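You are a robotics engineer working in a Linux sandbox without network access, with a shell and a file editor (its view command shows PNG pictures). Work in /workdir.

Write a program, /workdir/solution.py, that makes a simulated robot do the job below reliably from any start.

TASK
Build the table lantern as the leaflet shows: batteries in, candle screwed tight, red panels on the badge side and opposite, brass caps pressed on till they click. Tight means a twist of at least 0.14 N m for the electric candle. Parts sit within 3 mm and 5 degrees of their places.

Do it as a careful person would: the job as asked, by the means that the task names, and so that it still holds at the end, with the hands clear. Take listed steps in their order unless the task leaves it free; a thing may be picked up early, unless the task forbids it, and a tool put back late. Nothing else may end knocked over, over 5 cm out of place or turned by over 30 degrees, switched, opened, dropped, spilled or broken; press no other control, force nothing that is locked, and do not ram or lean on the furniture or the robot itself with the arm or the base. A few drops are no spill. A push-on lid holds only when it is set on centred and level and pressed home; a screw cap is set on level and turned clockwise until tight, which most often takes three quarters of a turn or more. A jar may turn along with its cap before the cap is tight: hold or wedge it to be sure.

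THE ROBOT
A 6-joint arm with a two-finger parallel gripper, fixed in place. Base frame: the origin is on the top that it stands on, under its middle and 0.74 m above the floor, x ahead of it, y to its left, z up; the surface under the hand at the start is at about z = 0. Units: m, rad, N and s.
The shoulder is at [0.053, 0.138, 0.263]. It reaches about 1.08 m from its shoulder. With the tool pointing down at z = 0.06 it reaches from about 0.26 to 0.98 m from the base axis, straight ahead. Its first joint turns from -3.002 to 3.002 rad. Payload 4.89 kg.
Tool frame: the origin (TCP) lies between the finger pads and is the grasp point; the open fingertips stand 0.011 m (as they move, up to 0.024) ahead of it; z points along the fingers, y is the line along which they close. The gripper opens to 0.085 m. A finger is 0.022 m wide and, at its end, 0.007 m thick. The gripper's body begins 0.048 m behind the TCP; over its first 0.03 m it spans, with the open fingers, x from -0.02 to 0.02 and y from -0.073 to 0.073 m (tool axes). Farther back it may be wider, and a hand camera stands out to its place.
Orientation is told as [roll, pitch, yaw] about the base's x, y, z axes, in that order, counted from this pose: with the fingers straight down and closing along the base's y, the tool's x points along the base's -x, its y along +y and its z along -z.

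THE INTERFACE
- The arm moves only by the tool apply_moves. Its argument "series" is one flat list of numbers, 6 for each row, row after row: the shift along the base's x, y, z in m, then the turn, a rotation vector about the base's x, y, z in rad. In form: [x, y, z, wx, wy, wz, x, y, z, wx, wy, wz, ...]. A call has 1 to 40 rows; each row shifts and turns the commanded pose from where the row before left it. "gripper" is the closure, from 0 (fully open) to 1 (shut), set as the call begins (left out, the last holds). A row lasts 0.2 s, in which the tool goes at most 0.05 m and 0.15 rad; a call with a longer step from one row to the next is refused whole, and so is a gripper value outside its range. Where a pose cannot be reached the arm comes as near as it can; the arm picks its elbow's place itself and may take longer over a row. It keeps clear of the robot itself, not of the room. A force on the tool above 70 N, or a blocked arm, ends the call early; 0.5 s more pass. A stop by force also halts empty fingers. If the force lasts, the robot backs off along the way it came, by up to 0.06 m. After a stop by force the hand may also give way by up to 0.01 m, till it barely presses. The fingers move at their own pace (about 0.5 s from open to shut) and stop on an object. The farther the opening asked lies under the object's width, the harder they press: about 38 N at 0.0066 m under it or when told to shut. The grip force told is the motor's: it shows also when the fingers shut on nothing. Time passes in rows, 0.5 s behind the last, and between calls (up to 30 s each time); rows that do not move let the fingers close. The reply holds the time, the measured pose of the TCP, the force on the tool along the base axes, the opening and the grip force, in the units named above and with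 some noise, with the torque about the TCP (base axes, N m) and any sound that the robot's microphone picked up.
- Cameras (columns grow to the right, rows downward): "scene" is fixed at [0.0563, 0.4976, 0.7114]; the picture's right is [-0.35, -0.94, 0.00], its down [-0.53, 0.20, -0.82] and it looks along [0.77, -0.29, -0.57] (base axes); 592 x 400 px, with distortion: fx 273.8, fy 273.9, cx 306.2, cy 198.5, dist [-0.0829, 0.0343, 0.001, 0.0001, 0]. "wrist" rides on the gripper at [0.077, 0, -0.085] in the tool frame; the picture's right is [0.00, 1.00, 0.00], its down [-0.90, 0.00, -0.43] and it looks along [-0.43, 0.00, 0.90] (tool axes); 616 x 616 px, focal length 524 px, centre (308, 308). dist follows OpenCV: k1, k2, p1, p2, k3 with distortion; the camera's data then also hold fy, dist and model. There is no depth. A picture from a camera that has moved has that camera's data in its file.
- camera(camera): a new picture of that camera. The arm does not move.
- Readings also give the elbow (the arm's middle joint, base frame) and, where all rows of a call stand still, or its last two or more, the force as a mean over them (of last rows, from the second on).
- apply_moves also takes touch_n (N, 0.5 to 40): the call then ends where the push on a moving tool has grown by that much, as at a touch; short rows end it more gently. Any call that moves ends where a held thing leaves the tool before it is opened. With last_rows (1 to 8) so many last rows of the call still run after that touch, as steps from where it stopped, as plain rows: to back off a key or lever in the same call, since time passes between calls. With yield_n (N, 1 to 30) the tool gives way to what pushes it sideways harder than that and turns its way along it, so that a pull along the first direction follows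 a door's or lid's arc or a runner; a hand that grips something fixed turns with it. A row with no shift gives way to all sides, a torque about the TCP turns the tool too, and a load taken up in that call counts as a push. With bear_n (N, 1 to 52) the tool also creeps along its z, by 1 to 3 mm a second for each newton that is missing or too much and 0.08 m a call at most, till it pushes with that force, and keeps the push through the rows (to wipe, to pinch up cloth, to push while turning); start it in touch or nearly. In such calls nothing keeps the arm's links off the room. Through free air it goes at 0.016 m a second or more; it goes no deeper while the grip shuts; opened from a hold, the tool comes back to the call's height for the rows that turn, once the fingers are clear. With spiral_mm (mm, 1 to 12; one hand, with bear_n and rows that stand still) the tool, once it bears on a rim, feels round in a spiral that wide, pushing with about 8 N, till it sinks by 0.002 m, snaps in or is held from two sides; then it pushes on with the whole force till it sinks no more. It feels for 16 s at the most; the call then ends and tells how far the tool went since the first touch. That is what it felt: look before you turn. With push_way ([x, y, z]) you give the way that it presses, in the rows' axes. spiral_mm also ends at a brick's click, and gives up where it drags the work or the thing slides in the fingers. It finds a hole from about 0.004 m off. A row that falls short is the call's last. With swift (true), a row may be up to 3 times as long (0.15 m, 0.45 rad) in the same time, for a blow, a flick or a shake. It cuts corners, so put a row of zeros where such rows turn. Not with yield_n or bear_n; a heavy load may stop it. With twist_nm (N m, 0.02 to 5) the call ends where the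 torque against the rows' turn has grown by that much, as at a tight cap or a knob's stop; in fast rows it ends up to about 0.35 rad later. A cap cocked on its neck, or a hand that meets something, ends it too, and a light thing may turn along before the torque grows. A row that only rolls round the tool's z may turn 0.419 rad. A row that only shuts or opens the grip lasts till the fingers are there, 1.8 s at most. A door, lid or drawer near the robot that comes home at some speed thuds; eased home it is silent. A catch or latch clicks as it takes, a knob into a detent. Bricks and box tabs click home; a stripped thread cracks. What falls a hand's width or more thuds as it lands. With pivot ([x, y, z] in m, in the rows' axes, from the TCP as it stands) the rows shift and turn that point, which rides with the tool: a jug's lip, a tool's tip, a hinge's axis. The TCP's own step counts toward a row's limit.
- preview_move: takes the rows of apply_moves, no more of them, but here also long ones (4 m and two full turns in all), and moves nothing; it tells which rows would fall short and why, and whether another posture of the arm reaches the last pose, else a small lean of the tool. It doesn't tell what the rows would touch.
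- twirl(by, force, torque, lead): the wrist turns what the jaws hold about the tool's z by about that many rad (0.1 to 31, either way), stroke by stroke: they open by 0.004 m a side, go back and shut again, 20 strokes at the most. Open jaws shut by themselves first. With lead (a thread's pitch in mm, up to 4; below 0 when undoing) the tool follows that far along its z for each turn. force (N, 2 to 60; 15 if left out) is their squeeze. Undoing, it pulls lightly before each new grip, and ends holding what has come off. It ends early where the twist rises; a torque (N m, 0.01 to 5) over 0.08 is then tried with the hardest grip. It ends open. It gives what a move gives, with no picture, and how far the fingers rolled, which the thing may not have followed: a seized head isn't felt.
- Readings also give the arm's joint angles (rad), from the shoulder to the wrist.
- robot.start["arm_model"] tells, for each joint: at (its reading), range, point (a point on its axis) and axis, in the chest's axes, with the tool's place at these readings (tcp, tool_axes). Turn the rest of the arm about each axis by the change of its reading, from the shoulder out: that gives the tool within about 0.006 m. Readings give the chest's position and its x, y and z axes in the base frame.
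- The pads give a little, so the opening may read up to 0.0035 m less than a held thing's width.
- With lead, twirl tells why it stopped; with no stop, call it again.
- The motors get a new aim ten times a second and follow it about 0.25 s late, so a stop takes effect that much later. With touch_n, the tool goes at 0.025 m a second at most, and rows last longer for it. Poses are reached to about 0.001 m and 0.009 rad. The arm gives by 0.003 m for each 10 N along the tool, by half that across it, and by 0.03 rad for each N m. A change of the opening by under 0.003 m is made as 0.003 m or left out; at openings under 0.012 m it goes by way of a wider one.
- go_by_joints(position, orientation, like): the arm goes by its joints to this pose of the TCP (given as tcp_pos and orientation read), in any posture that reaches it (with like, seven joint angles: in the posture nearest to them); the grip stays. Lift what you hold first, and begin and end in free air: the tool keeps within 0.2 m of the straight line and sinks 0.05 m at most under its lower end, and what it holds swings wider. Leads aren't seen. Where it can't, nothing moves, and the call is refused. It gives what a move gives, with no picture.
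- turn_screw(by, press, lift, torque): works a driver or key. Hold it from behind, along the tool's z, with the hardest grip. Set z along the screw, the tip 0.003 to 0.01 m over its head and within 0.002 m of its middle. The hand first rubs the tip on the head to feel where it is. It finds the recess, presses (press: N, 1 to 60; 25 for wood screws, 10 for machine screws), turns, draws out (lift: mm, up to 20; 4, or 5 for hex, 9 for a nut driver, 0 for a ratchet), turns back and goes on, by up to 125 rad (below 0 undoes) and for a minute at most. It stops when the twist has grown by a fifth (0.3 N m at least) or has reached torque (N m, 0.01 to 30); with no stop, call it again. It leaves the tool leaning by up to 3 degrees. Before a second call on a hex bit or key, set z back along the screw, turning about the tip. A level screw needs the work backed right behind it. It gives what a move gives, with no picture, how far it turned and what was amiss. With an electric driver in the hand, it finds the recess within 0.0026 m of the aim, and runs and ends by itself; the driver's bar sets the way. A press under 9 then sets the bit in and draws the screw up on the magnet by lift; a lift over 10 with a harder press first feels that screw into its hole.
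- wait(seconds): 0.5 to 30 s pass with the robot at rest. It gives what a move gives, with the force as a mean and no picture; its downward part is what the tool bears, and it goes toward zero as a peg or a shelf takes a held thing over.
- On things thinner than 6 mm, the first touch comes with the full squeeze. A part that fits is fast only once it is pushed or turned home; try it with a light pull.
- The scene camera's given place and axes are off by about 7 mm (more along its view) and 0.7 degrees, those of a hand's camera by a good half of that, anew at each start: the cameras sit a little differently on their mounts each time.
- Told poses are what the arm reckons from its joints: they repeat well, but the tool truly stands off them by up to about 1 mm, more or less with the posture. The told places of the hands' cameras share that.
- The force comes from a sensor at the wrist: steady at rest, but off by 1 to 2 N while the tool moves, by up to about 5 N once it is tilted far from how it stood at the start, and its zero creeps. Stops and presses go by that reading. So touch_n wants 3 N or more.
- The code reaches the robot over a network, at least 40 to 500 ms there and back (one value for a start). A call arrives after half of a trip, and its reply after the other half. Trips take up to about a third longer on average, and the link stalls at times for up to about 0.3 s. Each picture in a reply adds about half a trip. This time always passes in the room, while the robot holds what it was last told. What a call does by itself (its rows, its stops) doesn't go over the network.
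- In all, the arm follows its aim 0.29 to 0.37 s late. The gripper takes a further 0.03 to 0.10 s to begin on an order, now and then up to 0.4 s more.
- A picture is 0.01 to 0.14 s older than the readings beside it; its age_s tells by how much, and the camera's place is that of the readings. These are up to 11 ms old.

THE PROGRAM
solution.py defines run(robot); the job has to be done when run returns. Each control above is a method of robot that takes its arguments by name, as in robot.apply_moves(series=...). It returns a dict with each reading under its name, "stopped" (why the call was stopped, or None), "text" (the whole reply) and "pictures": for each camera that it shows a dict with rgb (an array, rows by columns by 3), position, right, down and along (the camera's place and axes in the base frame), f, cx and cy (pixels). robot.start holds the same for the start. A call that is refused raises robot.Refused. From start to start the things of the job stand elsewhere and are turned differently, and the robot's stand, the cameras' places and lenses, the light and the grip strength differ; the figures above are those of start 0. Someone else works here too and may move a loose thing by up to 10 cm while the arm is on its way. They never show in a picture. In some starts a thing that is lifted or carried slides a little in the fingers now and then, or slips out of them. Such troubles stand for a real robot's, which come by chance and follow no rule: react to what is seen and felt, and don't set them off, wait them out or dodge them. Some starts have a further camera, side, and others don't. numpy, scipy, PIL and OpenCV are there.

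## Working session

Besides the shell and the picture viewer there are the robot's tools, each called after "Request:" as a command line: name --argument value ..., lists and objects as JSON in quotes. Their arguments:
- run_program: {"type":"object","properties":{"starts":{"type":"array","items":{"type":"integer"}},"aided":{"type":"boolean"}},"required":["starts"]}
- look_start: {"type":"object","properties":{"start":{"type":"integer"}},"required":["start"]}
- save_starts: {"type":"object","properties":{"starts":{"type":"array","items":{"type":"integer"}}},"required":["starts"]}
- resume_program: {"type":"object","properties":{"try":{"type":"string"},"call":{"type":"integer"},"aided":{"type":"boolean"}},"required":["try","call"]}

Start 0 reads:
time_s: 0.0
tcp_pos: [0.5204, 0.1585, 0.2912]
orientation: [0.0, 0.0, 0.0]
contact_force: [0.0, 0.0, 0.0]
torque: [0.0, 0.0, 0.0]
width: 0.0853
grasp_force: 0.1
joint angles: [0.052, 0.019, 0.0, 1.958, 1.977, 1.571, 0.052]
elbow: [0.068, 0.007, 0.6879]
chest position: [0.0001, 0.0, 0.2628]
chest axes: [[1.0, 0.0004, 0.0], [-0.0004, 1.0, 0.0], [0.0, 0.0, 1.0]]
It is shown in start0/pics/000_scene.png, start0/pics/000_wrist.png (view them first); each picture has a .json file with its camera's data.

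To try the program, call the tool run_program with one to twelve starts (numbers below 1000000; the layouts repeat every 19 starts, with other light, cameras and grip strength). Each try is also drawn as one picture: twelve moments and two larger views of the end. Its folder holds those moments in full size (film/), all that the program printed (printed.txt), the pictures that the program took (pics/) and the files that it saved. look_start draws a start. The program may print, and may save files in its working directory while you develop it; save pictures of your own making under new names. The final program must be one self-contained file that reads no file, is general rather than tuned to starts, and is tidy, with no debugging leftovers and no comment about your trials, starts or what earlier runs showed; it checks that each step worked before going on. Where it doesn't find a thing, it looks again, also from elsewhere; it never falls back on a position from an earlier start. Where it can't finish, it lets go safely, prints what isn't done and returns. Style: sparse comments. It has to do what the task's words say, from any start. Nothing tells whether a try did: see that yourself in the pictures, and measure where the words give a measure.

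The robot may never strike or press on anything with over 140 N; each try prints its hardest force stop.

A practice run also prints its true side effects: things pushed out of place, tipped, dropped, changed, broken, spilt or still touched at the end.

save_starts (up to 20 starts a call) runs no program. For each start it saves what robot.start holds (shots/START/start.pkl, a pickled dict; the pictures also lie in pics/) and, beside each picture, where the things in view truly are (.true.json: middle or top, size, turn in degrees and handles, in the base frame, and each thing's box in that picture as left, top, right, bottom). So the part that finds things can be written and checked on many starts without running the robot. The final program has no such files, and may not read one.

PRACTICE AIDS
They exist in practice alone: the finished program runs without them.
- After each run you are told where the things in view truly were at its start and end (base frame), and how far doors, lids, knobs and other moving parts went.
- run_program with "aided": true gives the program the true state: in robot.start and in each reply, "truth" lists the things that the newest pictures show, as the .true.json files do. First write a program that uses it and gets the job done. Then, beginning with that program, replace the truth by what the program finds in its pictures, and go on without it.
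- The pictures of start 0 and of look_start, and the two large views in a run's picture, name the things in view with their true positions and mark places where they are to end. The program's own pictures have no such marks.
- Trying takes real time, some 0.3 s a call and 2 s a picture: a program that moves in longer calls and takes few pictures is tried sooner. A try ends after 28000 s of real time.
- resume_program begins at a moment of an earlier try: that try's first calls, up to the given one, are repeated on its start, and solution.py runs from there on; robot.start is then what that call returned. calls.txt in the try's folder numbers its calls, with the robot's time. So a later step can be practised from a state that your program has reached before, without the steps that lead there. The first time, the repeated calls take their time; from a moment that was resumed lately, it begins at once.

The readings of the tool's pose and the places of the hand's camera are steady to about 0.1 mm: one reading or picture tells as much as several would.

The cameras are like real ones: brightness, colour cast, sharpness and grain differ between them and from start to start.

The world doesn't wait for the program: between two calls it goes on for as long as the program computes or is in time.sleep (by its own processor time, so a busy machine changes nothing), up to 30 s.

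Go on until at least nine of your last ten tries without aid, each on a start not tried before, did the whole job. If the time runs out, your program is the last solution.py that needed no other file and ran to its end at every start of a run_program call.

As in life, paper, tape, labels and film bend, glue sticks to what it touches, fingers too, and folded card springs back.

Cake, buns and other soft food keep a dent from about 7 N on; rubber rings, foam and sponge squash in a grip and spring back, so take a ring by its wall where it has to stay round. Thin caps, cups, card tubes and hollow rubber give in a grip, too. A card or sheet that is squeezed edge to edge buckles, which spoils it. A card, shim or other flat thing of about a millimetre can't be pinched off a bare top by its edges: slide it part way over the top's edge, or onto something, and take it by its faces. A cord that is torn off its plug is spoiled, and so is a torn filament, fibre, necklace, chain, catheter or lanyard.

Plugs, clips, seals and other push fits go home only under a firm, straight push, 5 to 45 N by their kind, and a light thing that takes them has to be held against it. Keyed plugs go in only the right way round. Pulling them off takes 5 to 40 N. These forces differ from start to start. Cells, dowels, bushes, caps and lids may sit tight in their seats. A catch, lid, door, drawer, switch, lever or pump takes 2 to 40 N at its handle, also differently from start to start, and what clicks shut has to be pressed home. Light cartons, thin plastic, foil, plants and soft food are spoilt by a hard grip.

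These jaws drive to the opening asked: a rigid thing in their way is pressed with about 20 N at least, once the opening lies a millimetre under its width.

```bash
cd /workdir; ls -laR . | head -50; cat start0/pics/*.json; nproc; python3 -V
```

```text
.:
total 16
drwxr-xr-x  4 agent agent 4096 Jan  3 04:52 .
drwxr-xr-x 22 root  root  4096 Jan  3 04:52 ..
drwxr-xr-x  2 agent agent 4096 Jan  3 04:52 pics
drwxr-xr-x  3 agent agent 4096 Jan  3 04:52 start0

./pics:
total 8
drwxr-xr-x 2 agent agent 4096 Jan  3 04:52 .
drwxr-xr-x 4 agent agent 4096 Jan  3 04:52 ..

./start0:
total 12
drwxr-xr-x 3 agent agent 4096 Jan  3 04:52 .
drwxr-xr-x 4 agent agent 4096 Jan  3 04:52 ..
drwxr-xr-x 2 agent agent 4096 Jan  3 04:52 pics

./start0/pics:
total 900
drwxr-xr-x 2 agent agent   4096 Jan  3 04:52 .
drwxr-xr-x 3 agent agent   4096 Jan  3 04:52 ..
-rw-r--r-- 1 agent agent    275 Jan  1  1970 000_scene.json
-rw-r--r-- 1 agent agent 382320 Jan  1  1970 000_scene.png
-rw-r--r-- 1 agent agent    191 Jan  1  1970 000_wrist.json
-rw-r--r-- 1 agent agent 519244 Jan  1  1970 000_wrist.png
{"position": [0.0563, 0.4976, 0.7114], "right": [-0.3516, -0.9362, 0.0], "down": [-0.5315, 0.1996, -0.8232], "along": [0.7707, -0.2894, -0.5677], "f": 273.8, "cx": 306.2, "cy": 198.5, "fy": 273.9, "dist": [-0.0829, 0.0343, 0.001, 0.0001, 0], "model": "radial", "age_s": 0.09}{"position": [0.4445, 0.159, 0.3754], "right": [0.0003, 1.0, 0.0002], "down": [0.9029, -0.0003, 0.4299], "along": [0.4299, -0.0, -0.9029], "f": 524.3, "cx": 308.0, "cy": 308.0, "age_s": 0.09}2
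Python 3.13.15
```

View /workdir/start0/pics/000_scene.png

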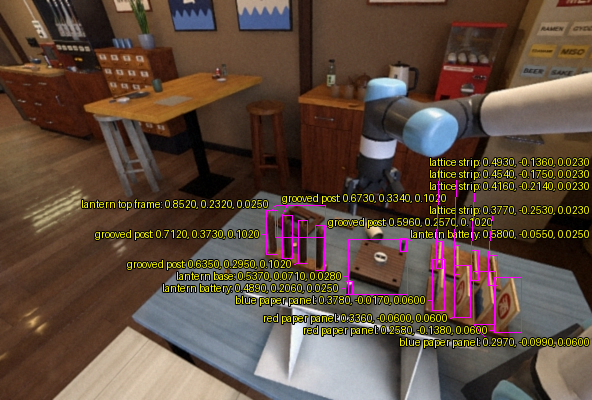

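View /workdir/start0/pics/000_wrist.png

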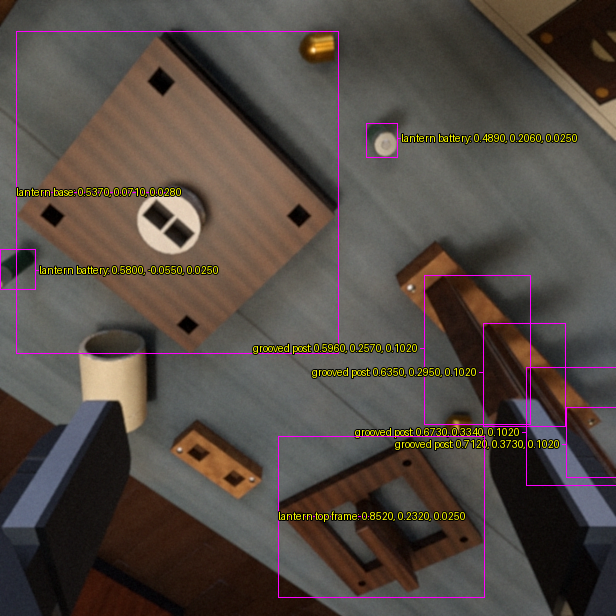

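Request:
save_starts --starts '[0,1,2,3,4,5,6,7,8,9,10,11,12,13,14,15,16,17,18,19]'

```text
shots/0: start.pkl, pics/000_scene.true.json, pics/000_wrist.true.json
shots/1: start.pkl, pics/000_scene.true.json, pics/000_wrist.true.json, pics/000_side.true.json
shots/2: start.pkl, pics/000_scene.true.json, pics/000_wrist.true.json, pics/000_side.true.json
shots/3: start.pkl, pics/000_scene.true.json, pics/000_wrist.true.json, pics/000_side.true.json
shots/4: start.pkl, pics/000_scene.true.json, pics/000_wrist.true.json, pics/000_side.true.json
shots/5: start.pkl, pics/000_scene.true.json, pics/000_wrist.true.json, pics/000_side.true.json
shots/6: start.pkl, pics/000_scene.true.json, pics/000_wrist.true.json, pics/000_side.true.json
shots/7: start.pkl, pics/000_scene.true.json, pics/000_wrist.true.json, pics/000_side.true.json
shots/8: start.pkl, pics/000_scene.true.json, pics/000_wrist.true.json, pics/000_side.true.json
shots/9: start.pkl, pics/000_scene.true.json, pics/000_wrist.true.json
shots/10: start.pkl, pics/000_scene.true.json, pics/000_wrist.true.json, pics/000_side.true.json
shots/11: start.pkl, pics/000_scene.true.json, pics/000_wrist.true.json, pics/000_side.true.json
shots/12: start.pkl, pics/000_scene.true.json, pics/000_wrist.true.json, pics/000_side.true.json
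shots/13: start.pkl, pics/000_scene.true.json, pics/000_wrist.true.json, pics/000_side.true.json
shots/14: start.pkl, pics/000_scene.true.json, pics/000_wrist.true.json, pics/000_side.true.json
shots/15: start.pkl, pics/000_scene.true.json, pics/000_wrist.true.json, pics/000_side.true.json
shots/16: start.pkl, pics/000_scene.true.json, pics/000_wrist.true.json
shots/17: start.pkl, pics/000_scene.true.json, pics/000_wrist.true.json, pics/000_side.true.json
shots/18: start.pkl, pics/000_scene.true.json, pics/000_wrist.true.json
shots/19: start.pkl, pics/000_scene.true.json, pics/000_wrist.true.json, pics/000_side.true.json
```

Request:
look_start --start 1

```text
time_s: 0.0
tcp_pos: [0.4953, -0.0068, 0.2849]
orientation: [0.0, -0.002, 0.0]
contact_force: [0.0, 0.0, 0.0]
torque: [0.0, 0.0, 0.0]
width: 0.0851
grasp_force: 0.1
joint angles: [-0.33, -0.105, 0.0, 2.093, 1.99, 1.569, -0.33]
elbow: [0.02, 0.0212, 0.6859]
chest position: [-0.0, -0.0002, 0.2629]
chest axes: [[1.0, 0.0, 0.0], [0.0, 1.0, 0.0], [0.0, 0.0, 1.0]]
pictures: runs/002_start1/pics/000_scene.png, runs/002_start1/pics/000_wrist.png, runs/002_start1/pics/000_side.png
```

```bash
cd /workdir; cat shots/0/pics/000_scene.true.json; echo; cat shots/0/pics/000_wrist.true.json; echo; python3 -c "
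import pickle
d=pickle.load(open('shots/1/start.pkl','rb'))
for k,v in d.items():
    if k=='pictures':
        for c,p in v.items():
            print(c,{a:(b if a!='rgb' else b.shape) for a,b in p.items()})
    else: print(k,v)
"; ls shots/1 shots/1/pics; pip list 2>/dev/null
```

```text
{"time_s": 0.0, "things": [{"name": "lantern base", "centre": [0.537, 0.071, 0.028], "size": [0.156, 0.156, 0.055], "yaw": 45.0, "tilt": 0, "foot_top_z": [0.0, 0.055], "box": [348, 239, 407, 294]}, {"name": "lantern battery", "centre": [0.58, -0.055, 0.025], "size": [0.014, 0.014, 0.05], "yaw": 46.0, "tilt": 0, "foot_top_z": [0.0, 0.051], "box": [400, 238, 406, 251]}, {"name": "lantern battery", "centre": [0.489, 0.206, 0.025], "size": [0.014, 0.014, 0.05], "yaw": -169.0, "tilt": 0, "foot_top_z": [0.0, 0.051], "box": [345, 281, 352, 294]}, {"name": "grooved post", "centre": [0.596, 0.257, 0.102], "size": [0.018, 0.018, 0.194], "yaw": 45.0, "tilt": 0, "foot_top_z": [0.005, 0.199], "box": [315, 225, 324, 270]}, {"name": "grooved post", "centre": [0.635, 0.295, 0.102], "size": [0.018, 0.018, 0.194], "yaw": 135.0, "tilt": 0, "foot_top_z": [0.005, 0.199], "box": [298, 220, 307, 263]}, {"name": "grooved post", "centre": [0.673, 0.334, 0.102], "size": [0.018, 0.018, 0.194], "yaw": 45.0, "tilt": 0, "foot_top_z": [0.005, 0.199], "box": [282, 215, 292, 258]}, {"name": "grooved post", "centre": [0.712, 0.373, 0.102], "size": [0.018, 0.018, 0.194], "yaw": -45.0, "tilt": 0, "foot_top_z": [0.005, 0.199], "box": [266, 210, 277, 254]}, {"name": "red paper panel", "centre": [0.258, -0.138, 0.06], "size": [0.107, 0.005, 0.112], "yaw": 135.0, "tilt": 3, "foot_top_z": [0.004, 0.116], "box": [494, 277, 521, 332]}, {"name": "lattice strip", "centre": [0.377, -0.253, 0.023], "size": [0.107, 0.005, 0.037], "yaw":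 135.0, "tilt": 0, "foot_top_z": [0.004, 0.041], "box": [488, 255, 497, 285]}, {"name": "blue paper panel", "centre": [0.297, -0.099, 0.06], "size": [0.107, 0.005, 0.112], "yaw": 135.0, "tilt": 3, "foot_top_z": [0.004, 0.116], "box": [473, 271, 495, 324]}, {"name": "lattice strip", "centre": [0.416, -0.214, 0.023], "size": [0.107, 0.005, 0.037], "yaw": 135.0, "tilt": 0, "foot_top_z": [0.004, 0.041], "box": [471, 250, 478, 280]}, {"name": "red paper panel", "centre": [0.336, -0.06, 0.06], "size": [0.107, 0.005, 0.112], "yaw": 135.0, "tilt": 3, "foot_top_z": [0.004, 0.116], "box": [454, 265, 470, 317]}, {"name": "lattice strip", "centre": [0.454, -0.175, 0.023], "size": [0.107, 0.005, 0.037], "yaw": 135.0, "tilt": 0, "foot_top_z": [0.004, 0.041], "box": [454, 245, 459, 274]}, {"name": "blue paper panel", "centre": [0.378, -0.017, 0.06], "size": [0.107, 0.005, 0.112], "yaw": 135.0, "tilt": 3, "foot_top_z": [0.004, 0.116], "box": [432, 259, 444, 310]}, {"name": "lattice strip", "centre": [0.493, -0.136, 0.023], "size": [0.107, 0.005, 0.037], "yaw": 135.0, "tilt": 0, "foot_top_z": [0.004, 0.041], "box": [436, 241, 442, 268]}, {"name": "lantern top frame", "centre": [0.852, 0.232, 0.025], "size": [0.146, 0.146, 0.05], "yaw": -147.0, "tilt": 0, "foot_top_z": [0.0, 0.05], "box": [275, 205, 325, 237]}]}
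{"time_s": 0.0, "things": [{"name": "lantern base", "centre": [0.537, 0.071, 0.028], "size": [0.156, 0.156, 0.055], "yaw": 45.0, "tilt": 0, "foot_top_z": [0.0, 0.055], "box": [16, 31, 338, 353]}, {"name": "lantern battery", "centre": [0.58, -0.055, 0.025], "size": [0.014, 0.014, 0.05], "yaw": 46.0, "tilt": 0, "foot_top_z": [0.0, 0.051], "box": [0, 249, 35, 289]}, {"name": "lantern battery", "centre": [0.489, 0.206, 0.025], "size": [0.014, 0.014, 0.05], "yaw": -169.0, "tilt": 0, "foot_top_z": [0.0, 0.051], "box": [366, 123, 397, 157]}, {"name": "grooved post", "centre": [0.596, 0.257, 0.102], "size": [0.018, 0.018, 0.194], "yaw": 45.0, "tilt": 0, "foot_top_z": [0.005, 0.199], "box": [424, 275, 530, 424]}, {"name": "grooved post", "centre": [0.635, 0.295, 0.102], "size": [0.018, 0.018, 0.194], "yaw": 135.0, "tilt": 0, "foot_top_z": [0.005, 0.199], "box": [483, 323, 565, 426]}, {"name": "grooved post", "centre": [0.673, 0.334, 0.102], "size": [0.018, 0.018, 0.194], "yaw": 45.0, "tilt": 0, "foot_top_z": [0.005, 0.199], "box": [526, 367, 616, 485]}, {"name": "grooved post", "centre": [0.712, 0.373, 0.102], "size": [0.018, 0.018, 0.194], "yaw": -45.0, "tilt": 0, "foot_top_z": [0.005, 0.199], "box": [566, 407, 616, 477]}, {"name": "red paper panel", "centre": [0.258, -0.138, 0.06], "size": [0.107, 0.005, 0.112], "yaw": 135.0, "tilt": 3, "foot_top_z": [0.004, 0.116]}, {"name": "lattice strip", "centre": [0.377, -0.253, 0.023], "size": [0.107, 0.005, 0.037], "yaw": 135.0, "tilt": 0, "foot_top_z": [0.004, 0.041]}, {"name": "blue paper panel", "centre": [0.297, -0.099, 0.06], "size": [0.107, 0.005, 0.112], "yaw": 135.0, "tilt": 3, "foot_top_z": [0.004, 0.116]}, {"name": "lattice strip", "centre": [0.416, -0.214, 0.023], "size": [0.107, 0.005, 0.037], "yaw": 135.0, "tilt": 0, "foot_top_z":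 [0.004, 0.041]}, {"name": "red paper panel", "centre": [0.336, -0.06, 0.06], "size": [0.107, 0.005, 0.112], "yaw": 135.0, "tilt": 3, "foot_top_z": [0.004, 0.116]}, {"name": "lattice strip", "centre": [0.454, -0.175, 0.023], "size": [0.107, 0.005, 0.037], "yaw": 135.0, "tilt": 0, "foot_top_z": [0.004, 0.041]}, {"name": "blue paper panel", "centre": [0.378, -0.017, 0.06], "size": [0.107, 0.005, 0.112], "yaw": 135.0, "tilt": 3, "foot_top_z": [0.004, 0.116]}, {"name": "lattice strip", "centre": [0.493, -0.136, 0.023], "size": [0.107, 0.005, 0.037], "yaw": 135.0, "tilt": 0, "foot_top_z": [0.004, 0.041]}, {"name": "lantern top frame", "centre": [0.852, 0.232, 0.025], "size": [0.146, 0.146, 0.05], "yaw": -147.0, "tilt": 0, "foot_top_z": [0.0, 0.05], "box": [278, 436, 484, 597]}]}
stopped None
text time_s: 0.0
tcp_pos: [0.4953, -0.0068, 0.2849]
orientation: [0.0, -0.002, 0.0]
contact_force: [0.0, 0.0, 0.0]
torque: [0.0, 0.0, 0.0]
width: 0.0851
grasp_force: 0.1
joint angles: [-0.33, -0.105, 0.0, 2.093, 1.99, 1.569, -0.33]
elbow: [0.02, 0.0212, 0.6859]
chest position: [-0.0, -0.0002, 0.2629]
chest axes: [[1.0, 0.0, 0.0], [0.0, 1.0, 0.0], [0.0, 0.0, 1.0]]
time_s 0.0
tcp_pos [0.4953, -0.0068, 0.2849]
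orientation [0.0, -0.002, 0.0]
contact_force [0.0, 0.0, 0.0]
torque [0.0, 0.0, 0.0]
width 0.0851
grasp_force 0.1
joint angles [-0.33, -0.105, 0.0, 2.093, 1.99, 1.569, -0.33]
elbow [0.02, 0.0212, 0.6859]
chest position [-0.0, -0.0002, 0.2629]
chest axes [[1.0, 0.0, 0.0], [0.0, 1.0, 0.0], [0.0, 0.0, 1.0]]
scene {'position': array([ 0.2251, -0.4971,  0.5703]), 'right': array([ 0.4811, -0.8767,  0.    ]), 'down': array([-0.6121, -0.3359, -0.7159]), 'along': array([ 0.6276,  0.3444, -0.6982]), 'f': 334.9, 'cx': 306.2, 'cy': 198.5, 'fy': 335.0, 'dist': array([-0.0829,  0.0343,  0.001 ,  0.0001,  0.    ]), 'model': 'radial', 'age_s': 0.092, 'rgb': (400, 592, 3)}
wrist {'position': array([ 0.4196, -0.0063,  0.3689]), 'right': array([4.e-04, 1.e+00, 5.e-04]), 'down': array([ 9.022e-01, -6.000e-04,  4.313e-01]), 'along': array([ 4.313e-01,  2.000e-04, -9.022e-01]), 'f': 524.3, 'cx': 308.0, 'cy': 308.0, 'age_s': 0.055, 'rgb': (616, 616, 3)}
side {'position': array([ 0.5969, -1.5983,  1.524 ]), 'right': array([0.9809, 0.1947, 0.    ]), 'down': array([ 0.1107, -0.5577, -0.8226]), 'along': array([-0.1601,  0.8069, -0.5686]), 'f': 394.9, 'cx': 316.0, 'cy': 252.0, 'age_s': 0.087, 'rgb': (504, 632, 3)}
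arm_model {'at': [-0.32917, -0.10455, 0.0, 2.09282, 1.9895, 1.56957, -0.32952], 'range': [[-2.96706, 2.96706], [-1.65806, 1.95477], [0.0, 0.0], [0.03491, 2.86234], [-1.15192, 4.76475], [-2.96706, 2.96706], [-3.05433, 3.05433]], 'point': [[0.06, 0.0, 0.0], [0.1046, 0.1306, 0.0], [0.1046, 0.1306, 0.0], [0.0203, 0.0209, 0.4227], [0.3594, -0.0949, 0.2638], [0.4005, 0.0253, 0.2638], [0.4952, -0.0069, 0.1639]], 'axis': [[0.0, 0.0, 1.0], [0.3232, 0.9463, 0.0], [0.0, 0.0, 0.0], [0.3232, 0.9463, 0.0], [-0.3232, -0.9463, 0.0], [-0.9463, 0.3232, -0.0011], [0.0015, 0.0008, -1.0]], 'slides': [False, False, False, False, False, False, False], 'tcp': [0.4954, -0.0068, 0.0218], 'tool_axes': [[-1.0, -0.0005, -0.0015], [-0.0005, 1.0, 0.0008], [0.0015, 0.0008, -1.0]]}
shots/1:
pics
start.pkl

shots/1/pics:
000_scene.json
000_scene.png
000_scene.true.json
000_side.json
000_side.png
000_side.true.json
000_wrist.json
000_wrist.png
000_wrist.true.json
```

View /workdir/runs/002_start1/pics/000_scene.png

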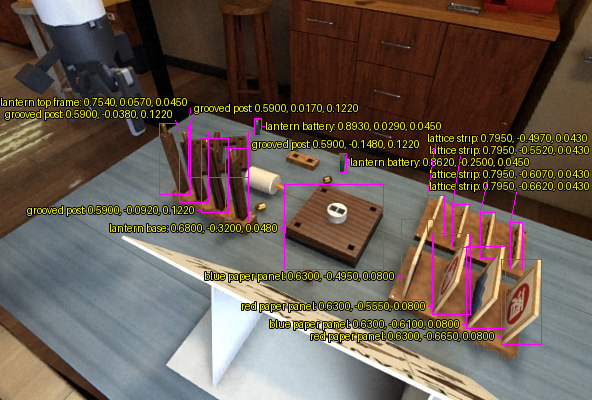

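View /workdir/runs/002_start1/pics/000_wrist.png

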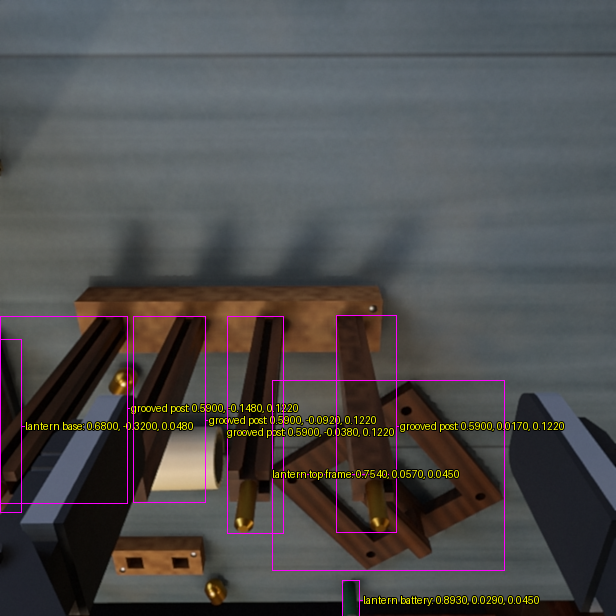

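View /workdir/runs/002_start1/pics/000_side.png

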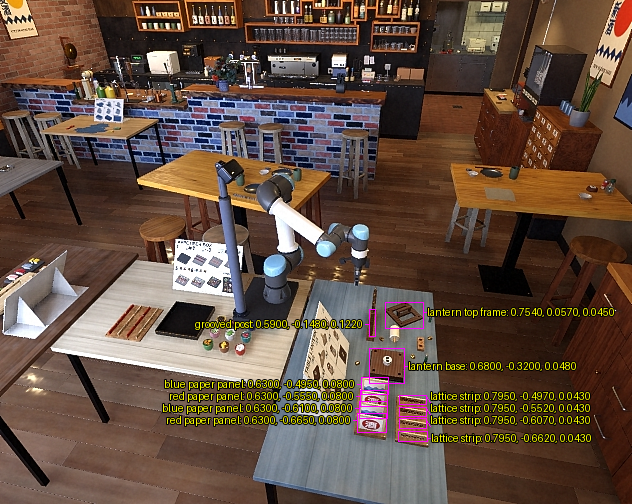

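```bash
cd /workdir; mkdir -p v; cat > mont.py <<'E'
import sys,cv2,numpy as np
def mont(files,out,cols,scale=1.0):
    ims=[cv2.imread(f) if isinstance(f,str) else f for f in files]
    ims=[cv2.resize(i,None,fx=scale,fy=scale,interpolation=cv2.INTER_AREA if scale<1 else cv2.INTER_CUBIC) for i in ims]
    h=max(i.shape[0] for i in ims);w=max(i.shape[1] for i in ims)
    rows=(len(ims)+cols-1)//cols
    o=np.zeros((rows*h,cols*w,3),np.uint8)
    for k,i in enumerate(ims):
        i=i.copy()
        if isinstance(files[k],str): cv2.putText(i,files[k][-30:],(3,12),0,0.4,(0,255,255),1)
        o[k//cols*h:k//cols*h+i.shape[0],k%cols*w:k%cols*w+i.shape[1]]=i
    cv2.imwrite(out,o)
if __name__=='__main__':
    mont(sys.argv[4:],sys.argv[1],int(sys.argv[2]),float(sys.argv[3]))
E
python3 mont.py v/a.png 3 1 shots/{0,1,2,3,4,5,6,7,8}/pics/000_scene.png
python3 mont.py v/b.png 3 1 shots/{9,10,11,12,13,14,15,16,17,18,19}/pics/000_scene.png
python3 mont.py v/c.png 5 0.62 shots/{0..19}/pics/000_wrist.png
python3 - <<'E'
import json,pickle,glob
for s in range(20):
    d=pickle.load(open(f'shots/{s}/start.pkl','rb'))
    print('START',s,d['tcp_pos'],d['orientation'],d['joint angles'],d['chest position'],d['pictures']['scene']['position'],d['pictures']['scene']['f'],d['pictures']['wrist']['f'])
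    seen={}
    for f in glob.glob(f'shots/{s}/pics/*.true.json'):
        for t in json.load(open(f))['things']:
            seen[(t['name'],tuple(t['centre']))]=t
    for k,t in sorted(seen.items()):
        if s<3 or t['name'] in('lantern base','lantern top frame','lantern battery') or t['name'] not in ('grooved post','red paper panel','blue paper panel','lattice strip'):
            print('   ',t['name'],t['centre'],t['size'],t['yaw'],t['tilt'],t['foot_top_z'])
E
```

```text
START 0 [0.5204, 0.1585, 0.2912] [0.0, 0.0, 0.0] [0.052, 0.019, 0.0, 1.958, 1.977, 1.571, 0.052] [0.0001, 0.0, 0.2628] [0.0563 0.4976 0.7114] 273.8 524.3
    blue paper panel [0.297, -0.099, 0.06] [0.107, 0.005, 0.112] 135.0 3 [0.004, 0.116]
    blue paper panel [0.378, -0.017, 0.06] [0.107, 0.005, 0.112] 135.0 3 [0.004, 0.116]
    grooved post [0.596, 0.257, 0.102] [0.018, 0.018, 0.194] 45.0 0 [0.005, 0.199]
    grooved post [0.635, 0.295, 0.102] [0.018, 0.018, 0.194] 135.0 0 [0.005, 0.199]
    grooved post [0.673, 0.334, 0.102] [0.018, 0.018, 0.194] 45.0 0 [0.005, 0.199]
    grooved post [0.712, 0.373, 0.102] [0.018, 0.018, 0.194] -45.0 0 [0.005, 0.199]
    lantern base [0.537, 0.071, 0.028] [0.156, 0.156, 0.055] 45.0 0 [0.0, 0.055]
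    lantern battery [0.489, 0.206, 0.025] [0.014, 0.014, 0.05] -169.0 0 [0.0, 0.051]
    lantern battery [0.58, -0.055, 0.025] [0.014, 0.014, 0.05] 46.0 0 [0.0, 0.051]
    lantern top frame [0.852, 0.232, 0.025] [0.146, 0.146, 0.05] -147.0 0 [0.0, 0.05]
    lattice strip [0.377, -0.253, 0.023] [0.107, 0.005, 0.037] 135.0 0 [0.004, 0.041]
    lattice strip [0.416, -0.214, 0.023] [0.107, 0.005, 0.037] 135.0 0 [0.004, 0.041]
    lattice strip [0.454, -0.175, 0.023] [0.107, 0.005, 0.037] 135.0 0 [0.004, 0.041]
    lattice strip [0.493, -0.136, 0.023] [0.107, 0.005, 0.037] 135.0 0 [0.004, 0.041]
    red paper panel [0.258, -0.138, 0.06] [0.107, 0.005, 0.112] 135.0 3 [0.004, 0.116]
    red paper panel [0.336, -0.06, 0.06] [0.107, 0.005, 0.112] 135.0 3 [0.004, 0.116]
START 1 [0.4953, -0.0068, 0.2849] [0.0, -0.002, 0.0] [-0.33, -0.105, 0.0, 2.093, 1.99, 1.569, -0.33] [-0.0, -0.0002, 0.2629] [ 0.2251 -0.4971  0.5703] 334.9 524.3
    blue paper panel [0.63, -0.61, 0.08] [0.107, 0.005, 0.112] -180.0 3 [0.024, 0.136]
    blue paper panel [0.63, -0.495, 0.08] [0.107, 0.005, 0.112] -180.0 3 [0.024, 0.136]
    grooved post [0.59, -0.148, 0.122] [0.018, 0.018, 0.194] 90.0 0 [0.025, 0.219]
    grooved post [0.59, -0.092, 0.122] [0.018, 0.018, 0.194] 180.0 0 [0.025, 0.219]
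    grooved post [0.59, -0.038, 0.122] [0.018, 0.018, 0.194] 90.0 0 [0.025, 0.219]
    grooved post [0.59, 0.017, 0.122] [0.018, 0.018, 0.194] 0.0 0 [0.025, 0.219]
    lantern base [0.68, -0.32, 0.048] [0.156, 0.156, 0.055] 90.0 0 [0.02, 0.075]
    lantern battery [0.862, -0.25, 0.045] [0.014, 0.014, 0.05] 68.0 0 [0.02, 0.071]
    lantern battery [0.893, 0.029, 0.045] [0.014, 0.014, 0.05] -117.0 0 [0.02, 0.071]
    lantern top frame [0.754, 0.057, 0.045] [0.146, 0.146, 0.05] 38.0 0 [0.02, 0.07]
    lattice strip [0.795, -0.662, 0.043] [0.107, 0.005, 0.037] 180.0 0 [0.024, 0.061]
    lattice strip [0.795, -0.607, 0.043] [0.107, 0.005, 0.037] 180.0 0 [0.024, 0.061]
    lattice strip [0.795, -0.552, 0.043] [0.107, 0.005, 0.037] 180.0 0 [0.024, 0.061]
    lattice strip [0.795, -0.497, 0.043] [0.107, 0.005, 0.037] 180.0 0 [0.024, 0.061]
    red paper panel [0.63, -0.665, 0.08] [0.107, 0.005, 0.112] 180.0 3 [0.024, 0.136]
    red paper panel [0.63, -0.555, 0.08] [0.107, 0.005, 0.112] 180.0 3 [0.024, 0.136]
START 2 [0.2909, -0.3746, 0.2823] [0.0, 0.0, 0.0] [-1.328, -0.089, 0.0, 2.086, 1.997, 1.571, -1.328] [-0.0002, -0.0, 0.2629] [ 0.4013 -0.4986  0.7281] 231.9 524.3
    blue paper panel [0.63, -0.61, 0.08] [0.107, 0.005, 0.112] -180.0 3 [0.024, 0.136]
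    blue paper panel [0.63, -0.495, 0.08] [0.107, 0.005, 0.112] -180.0 3 [0.024, 0.136]
    grooved post [0.59, -0.148, 0.122] [0.018, 0.018, 0.194] 90.0 0 [0.025, 0.219]
    grooved post [0.59, -0.092, 0.122] [0.018, 0.018, 0.194] 180.0 0 [0.025, 0.219]
    grooved post [0.59, -0.038, 0.122] [0.018, 0.018, 0.194] 90.0 0 [0.025, 0.219]
    grooved post [0.59, 0.017, 0.122] [0.018, 0.018, 0.194] 0.0 0 [0.025, 0.219]
    lantern base [0.694, -0.346, 0.048] [0.156, 0.156, 0.055] -115.0 0 [0.02, 0.075]
    lantern battery [0.67, -0.207, 0.045] [0.014, 0.014, 0.05] 152.0 0 [0.02, 0.071]
    lantern battery [0.805, -0.176, 0.045] [0.014, 0.014, 0.05] -50.0 0 [0.02, 0.071]
    lantern top frame [0.811, 0.104, 0.045] [0.146, 0.146, 0.05] 74.0 0 [0.02, 0.07]
    lattice strip [0.795, -0.662, 0.043] [0.107, 0.005, 0.037] 180.0 0 [0.024, 0.061]
    lattice strip [0.795, -0.607, 0.043] [0.107, 0.005, 0.037] 180.0 0 [0.024, 0.061]
    lattice strip [0.795, -0.552, 0.043] [0.107, 0.005, 0.037] 180.0 0 [0.024, 0.061]
    lattice strip [0.795, -0.497, 0.043] [0.107, 0.005, 0.037] 180.0 0 [0.024, 0.061]
    red paper panel [0.63, -0.665, 0.08] [0.107, 0.005, 0.112] 180.0 3 [0.024, 0.136]
    red paper panel [0.63, -0.555, 0.08] [0.107, 0.005, 0.112] 180.0 3 [0.024, 0.136]
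START 3 [0.5759, -0.1956, 0.2816] [0.0, 0.0, 0.002] [-0.607, 0.18, 0.0, 1.803, 1.984, 1.573, -0.609] [0.0001, 0.0001, 0.2629] [ 0.2259 -0.4985  0.5706] 299.2 524.3
    lantern base [0.66, -0.329, 0.048] [0.156, 0.156, 0.055] 171.0 0 [0.02, 0.075]
    lantern battery [0.545, -0.209, 0.045] [0.014, 0.014, 0.05] 152.0 0 [0.02, 0.071]
    lantern battery [0.847, -0.224, 0.045] [0.014, 0.014, 0.05] -47.0 0 [0.02, 0.071]
    lantern top frame [0.764, -0.026, 0.045] [0.146, 0.146, 0.05] 97.0 0 [0.02, 0.07]
START 4 [0.4514, 0.1384, 0.3217] [0.0, 0.0, -0.002] [0.012, -0.192, 0.0, 2.065, 1.873, 1.571, 0.012] [0.0001, 0.0001, 0.2628] [ 0.2263 -0.6483  0.7311] 215.8 524.3
    lantern base [0.826, -0.351, 0.048] [0.156, 0.156, 0.055] -171.0 0 [0.02, 0.075]
    lantern battery [0.561, -0.338, 0.045] [0.014, 0.014, 0.05] 63.0 0 [0.02, 0.071]
    lantern battery [0.786, -0.14, 0.045] [0.014, 0.014, 0.05] 116.0 0 [0.02, 0.071]
    lantern top frame [0.782, 0.033, 0.045] [0.146, 0.146, 0.05] 77.0 0 [0.02, 0.07]
START 5 [0.445, -0.1776, 0.355] [0.0, 0.0, 0.0] [-0.754, -0.19, 0.0, 1.976, 1.785, 1.571, -0.754] [-0.0, 0.0001, 0.2629] [ 0.4021 -0.4974  0.7285] 316.4 524.3
    lantern base [0.613, -0.31, 0.048] [0.156, 0.156, 0.055] -173.0 0 [0.02, 0.075]
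    lantern battery [0.796, -0.224, 0.045] [0.014, 0.014, 0.05] 29.0 0 [0.02, 0.071]
    lantern battery [0.878, -0.162, 0.045] [0.014, 0.014, 0.05] 173.0 0 [0.02, 0.071]
    lantern top frame [0.79, 0.117, 0.045] [0.146, 0.146, 0.05] -105.0 0 [0.02, 0.07]
START 6 [0.4002, -0.4278, 0.358] [0.0, 0.0, 0.002] [-1.147, 0.112, 0.0, 1.679, 1.791, 1.571, -1.148] [0.0002, -0.0, 0.263] [0.4012 0.6428 0.7324] 304.4 524.3
    lantern base [0.736, -0.372, 0.048] [0.156, 0.156, 0.055] 68.0 0 [0.02, 0.075]
    lantern battery [0.886, -0.276, 0.045] [0.014, 0.014, 0.05] -49.0 0 [0.02, 0.071]
    lantern battery [0.892, -0.364, 0.045] [0.014, 0.014, 0.05] 2.0 0 [0.02, 0.071]
    lantern top frame [0.798, -0.008, 0.045] [0.146, 0.146, 0.05] 170.0 0 [0.02, 0.07]
START 7 [0.3704, -0.2252, 0.2853] [0.0, 0.0, 0.0] [-0.984, -0.246, 0.0, 2.204, 1.957, 1.571, -0.984] [-0.0001, -0.0001, 0.263] [0.2228 0.6448 0.7303] 265.1 524.3
    lantern base [0.764, -0.286, 0.048] [0.156, 0.156, 0.055] 29.0 0 [0.02, 0.075]
    lantern battery [0.494, -0.119, 0.045] [0.014, 0.014, 0.05] -62.0 0 [0.02, 0.071]
    lantern battery [0.754, -0.09, 0.045] [0.014, 0.014, 0.05] 65.0 0 [0.02, 0.071]
    lantern top frame [0.774, 0.05, 0.045] [0.146, 0.146, 0.05] 78.0 0 [0.02, 0.07]
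START 8 [0.3708, -0.2965, 0.3152] [0.002, -0.001, 0.0] [-1.08, -0.148, 0.0, 2.047, 1.897, 1.569, -1.08] [0.0002, -0.0002, 0.2631] [0.4033 0.4942 0.7314] 332.8 524.3
    lantern base [0.683, -0.299, 0.048] [0.156, 0.156, 0.055] 142.0 0 [0.02, 0.075]
    lantern battery [0.844, -0.232, 0.045] [0.014, 0.014, 0.05] -56.0 0 [0.02, 0.071]
    lantern battery [0.881, -0.187, 0.045] [0.014, 0.014, 0.05] 140.0 0 [0.02, 0.071]
    lantern top frame [0.744, 0.11, 0.045] [0.146, 0.146, 0.05] -12.0 0 [0.02, 0.07]
START 9 [0.5455, 0.0813, 0.3155] [0.0, 0.0, 0.0] [-0.11, 0.009, 0.0, 1.901, 1.911, 1.571, -0.11] [0.0001, 0.0, 0.263] [ 0.2226 -0.4956  0.7297] 241.7 524.3
    lantern base [0.664, -0.369, 0.048] [0.156, 0.156, 0.055] -115.0 0 [0.02, 0.075]
    lantern battery [0.8, 0.044, 0.045] [0.014, 0.014, 0.05] -24.0 0 [0.02, 0.071]
    lantern battery [0.821, -0.441, 0.045] [0.014, 0.014, 0.05] -14.0 0 [0.02, 0.071]
    lantern top frame [0.673, 0.035, 0.045] [0.146, 0.146, 0.05] 81.0 0 [0.02, 0.07]
START 10 [0.231, -0.3937, 0.3587] [0.0, 0.0, 0.0] [-1.478, -0.18, 0.0, 1.958, 1.778, 1.571, -1.478] [0.0003, 0.0001, 0.2629] [ 0.2214 -0.6462  0.7289] 259.5 524.3
    lantern base [0.615, -0.355, 0.048] [0.156, 0.156, 0.055] 99.0 0 [0.02, 0.075]
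    lantern battery [0.544, -0.231, 0.045] [0.014, 0.014, 0.05] -88.0 0 [0.02, 0.071]
    lantern battery [0.789, -0.389, 0.045] [0.014, 0.014, 0.05] 154.0 0 [0.02, 0.071]
    lantern top frame [0.691, 0.142, 0.045] [0.146, 0.146, 0.05] -116.0 0 [0.02, 0.07]
START 11 [0.5847, -0.2756, 0.3717] [0.0, 0.0, 0.0] [-0.712, 0.215, 0.0, 1.52, 1.737, 1.571, -0.712] [0.0, -0.0003, 0.2628] [ 0.4045 -0.498   0.5695] 252.5 524.3
    lantern base [0.668, -0.306, 0.048] [0.156, 0.156, 0.055] -162.0 0 [0.02, 0.075]
    lantern battery [0.753, -0.154, 0.045] [0.014, 0.014, 0.05] -74.0 0 [0.02, 0.071]
    lantern battery [0.81, -0.438, 0.045] [0.014, 0.014, 0.05] 70.0 0 [0.02, 0.071]
    lantern top frame [0.815, -0.006, 0.045] [0.146, 0.146, 0.05] 78.0 0 [0.02, 0.07]
START 12 [0.4904, -0.3627, 0.3773] [0.0, 0.0, 0.0] [-0.941, 0.141, 0.0, 1.593, 1.735, 1.571, -0.941] [0.0, 0.0001, 0.263] [ 0.2264 -0.499   0.571 ] 282.7 524.3
    lantern base [0.721, -0.385, 0.048] [0.156, 0.156, 0.055] 85.0 0 [0.02, 0.075]
    lantern battery [0.653, -0.173, 0.045] [0.014, 0.014, 0.05] -110.0 0 [0.02, 0.071]
    lantern battery [0.665, -0.246, 0.045] [0.014, 0.014, 0.05] 69.0 0 [0.02, 0.071]
    lantern top frame [0.707, 0.007, 0.045] [0.146, 0.146, 0.05] -61.0 0 [0.02, 0.07]
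START 13 [0.4347, 0.004, 0.3247] [-0.002, -0.001, -0.002] [-0.354, -0.307, 0.0, 2.14, 1.833, 1.573, -0.353] [0.0001, -0.0, 0.2629] [ 0.2237 -0.4978  0.7291] 297.5 524.3
    lantern base [0.606, -0.343, 0.048] [0.156, 0.156, 0.055] -36.0 0 [0.02, 0.075]
    lantern battery [0.746, -0.162, 0.045] [0.014, 0.014, 0.05] 178.0 0 [0.02, 0.071]
    lantern battery [0.75, -0.351, 0.045] [0.014, 0.014, 0.05] -146.0 0 [0.02, 0.071]
    lantern top frame [0.694, 0.042, 0.045] [0.146, 0.146, 0.05] 92.0 0 [0.02, 0.07]
START 14 [0.2634, -0.4981, 0.2863] [0.0, 0.0, 0.0] [-1.435, 0.145, 0.0, 1.834, 1.977, 1.571, -1.435] [0.0001, -0.0, 0.263] [ 0.4008 -0.6484  0.7281] 216.3 524.3
    lantern base [0.741, -0.263, 0.048] [0.156, 0.156, 0.055] -72.0 0 [0.02, 0.075]
    lantern battery [0.675, 0.121, 0.045] [0.014, 0.014, 0.05] 56.0 0 [0.02, 0.071]
    lantern battery [0.699, -0.139, 0.045] [0.014, 0.014, 0.05] 109.0 0 [0.02, 0.071]
    lantern top frame [0.81, 0.013, 0.045] [0.146, 0.146, 0.05] 92.0 0 [0.02, 0.07]
START 15 [0.3886, -0.3684, 0.356] [-0.002, 0.0, 0.0] [-1.117, -0.016, 0.0, 1.819, 1.805, 1.571, -1.117] [0.0002, 0.0001, 0.2631] [ 0.4023 -0.6456  0.5696] 267.3 524.3
    lantern base [0.67, -0.324, 0.048] [0.156, 0.156, 0.055] 72.0 0 [0.02, 0.075]
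    lantern battery [0.546, -0.188, 0.045] [0.014, 0.014, 0.05] 18.0 0 [0.02, 0.071]
    lantern battery [0.87, -0.393, 0.045] [0.014, 0.014, 0.05] 156.0 0 [0.02, 0.071]
    lantern top frame [0.758, 0.012, 0.045] [0.146, 0.146, 0.05] -136.0 0 [0.02, 0.07]
START 16 [0.5128, 0.1322, 0.3394] [-0.002, 0.0, 0.0] [-0.003, -0.059, 0.0, 1.902, 1.845, 1.573, -0.003] [0.0, 0.0, 0.2629] [ 0.4034 -0.4976  0.729 ] 312.3 524.3
    lantern base [0.716, -0.311, 0.048] [0.156, 0.156, 0.055] 26.0 0 [0.02, 0.075]
    lantern battery [0.654, 0.116, 0.045] [0.014, 0.014, 0.05] -105.0 0 [0.02, 0.071]
    lantern battery [0.795, -0.061, 0.045] [0.014, 0.014, 0.05] -115.0 0 [0.02, 0.071]
    lantern top frame [0.797, 0.093, 0.045] [0.146, 0.146, 0.05] -118.0 0 [0.02, 0.07]
START 17 [0.4353, -0.2595, 0.3367] [0.0, 0.0, 0.0] [-0.902, -0.096, 0.0, 1.944, 1.848, 1.571, -0.904] [-0.0, -0.0001, 0.2629] [ 0.0567 -0.4982  0.5716] 251.8 524.3
    lantern base [0.56, -0.365, 0.048] [0.156, 0.156, 0.055] -99.0 0 [0.02, 0.075]
    lantern battery [0.682, -0.273, 0.045] [0.014, 0.014, 0.05] 164.0 0 [0.02, 0.071]
    lantern battery [0.694, -0.125, 0.045] [0.014, 0.014, 0.05] 8.0 0 [0.02, 0.071]
    lantern top frame [0.715, 0.137, 0.045] [0.146, 0.146, 0.05] 145.0 0 [0.02, 0.07]
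START 18 [0.4269, -0.3454, 0.3453] [-0.003, 0.0, 0.0] [-1.023, 0.014, 0.0, 1.817, 1.834, 1.573, -1.025] [0.0, -0.0002, 0.2632] [0.4029 0.4945 0.7307] 244.7 524.3
    lantern base [0.678, -0.339, 0.048] [0.156, 0.156, 0.055] 89.0 0 [0.02, 0.075]
    lantern battery [0.533, -0.09, 0.045] [0.014, 0.014, 0.05] 171.0 0 [0.02, 0.071]
    lantern battery [0.784, -0.379, 0.045] [0.014, 0.014, 0.05] -147.0 0 [0.02, 0.071]
    lantern top frame [0.711, 0.058, 0.045] [0.146, 0.146, 0.05] 103.0 0 [0.02, 0.07]
START 19 [0.6158, 0.2159, 0.3533] [0.0, 0.0, 0.0] [0.145, 0.232, 0.0, 1.548, 1.78, 1.571, 0.143] [-0.0, 0.0001, 0.2629] [ 0.4004 -0.4944  0.7101] 303.2 524.3
    lantern base [0.537, 0.071, 0.028] [0.156, 0.156, 0.055] 45.0 0 [0.0, 0.055]
    lantern battery [0.49, 0.206, 0.025] [0.014, 0.014, 0.05] -169.0 0 [0.0, 0.051]
    lantern battery [0.58, -0.055, 0.025] [0.014, 0.014, 0.05] 46.0 0 [0.0, 0.051]
    lantern top frame [0.852, 0.232, 0.025] [0.146, 0.146, 0.05] -147.0 0 [0.0, 0.05]
```

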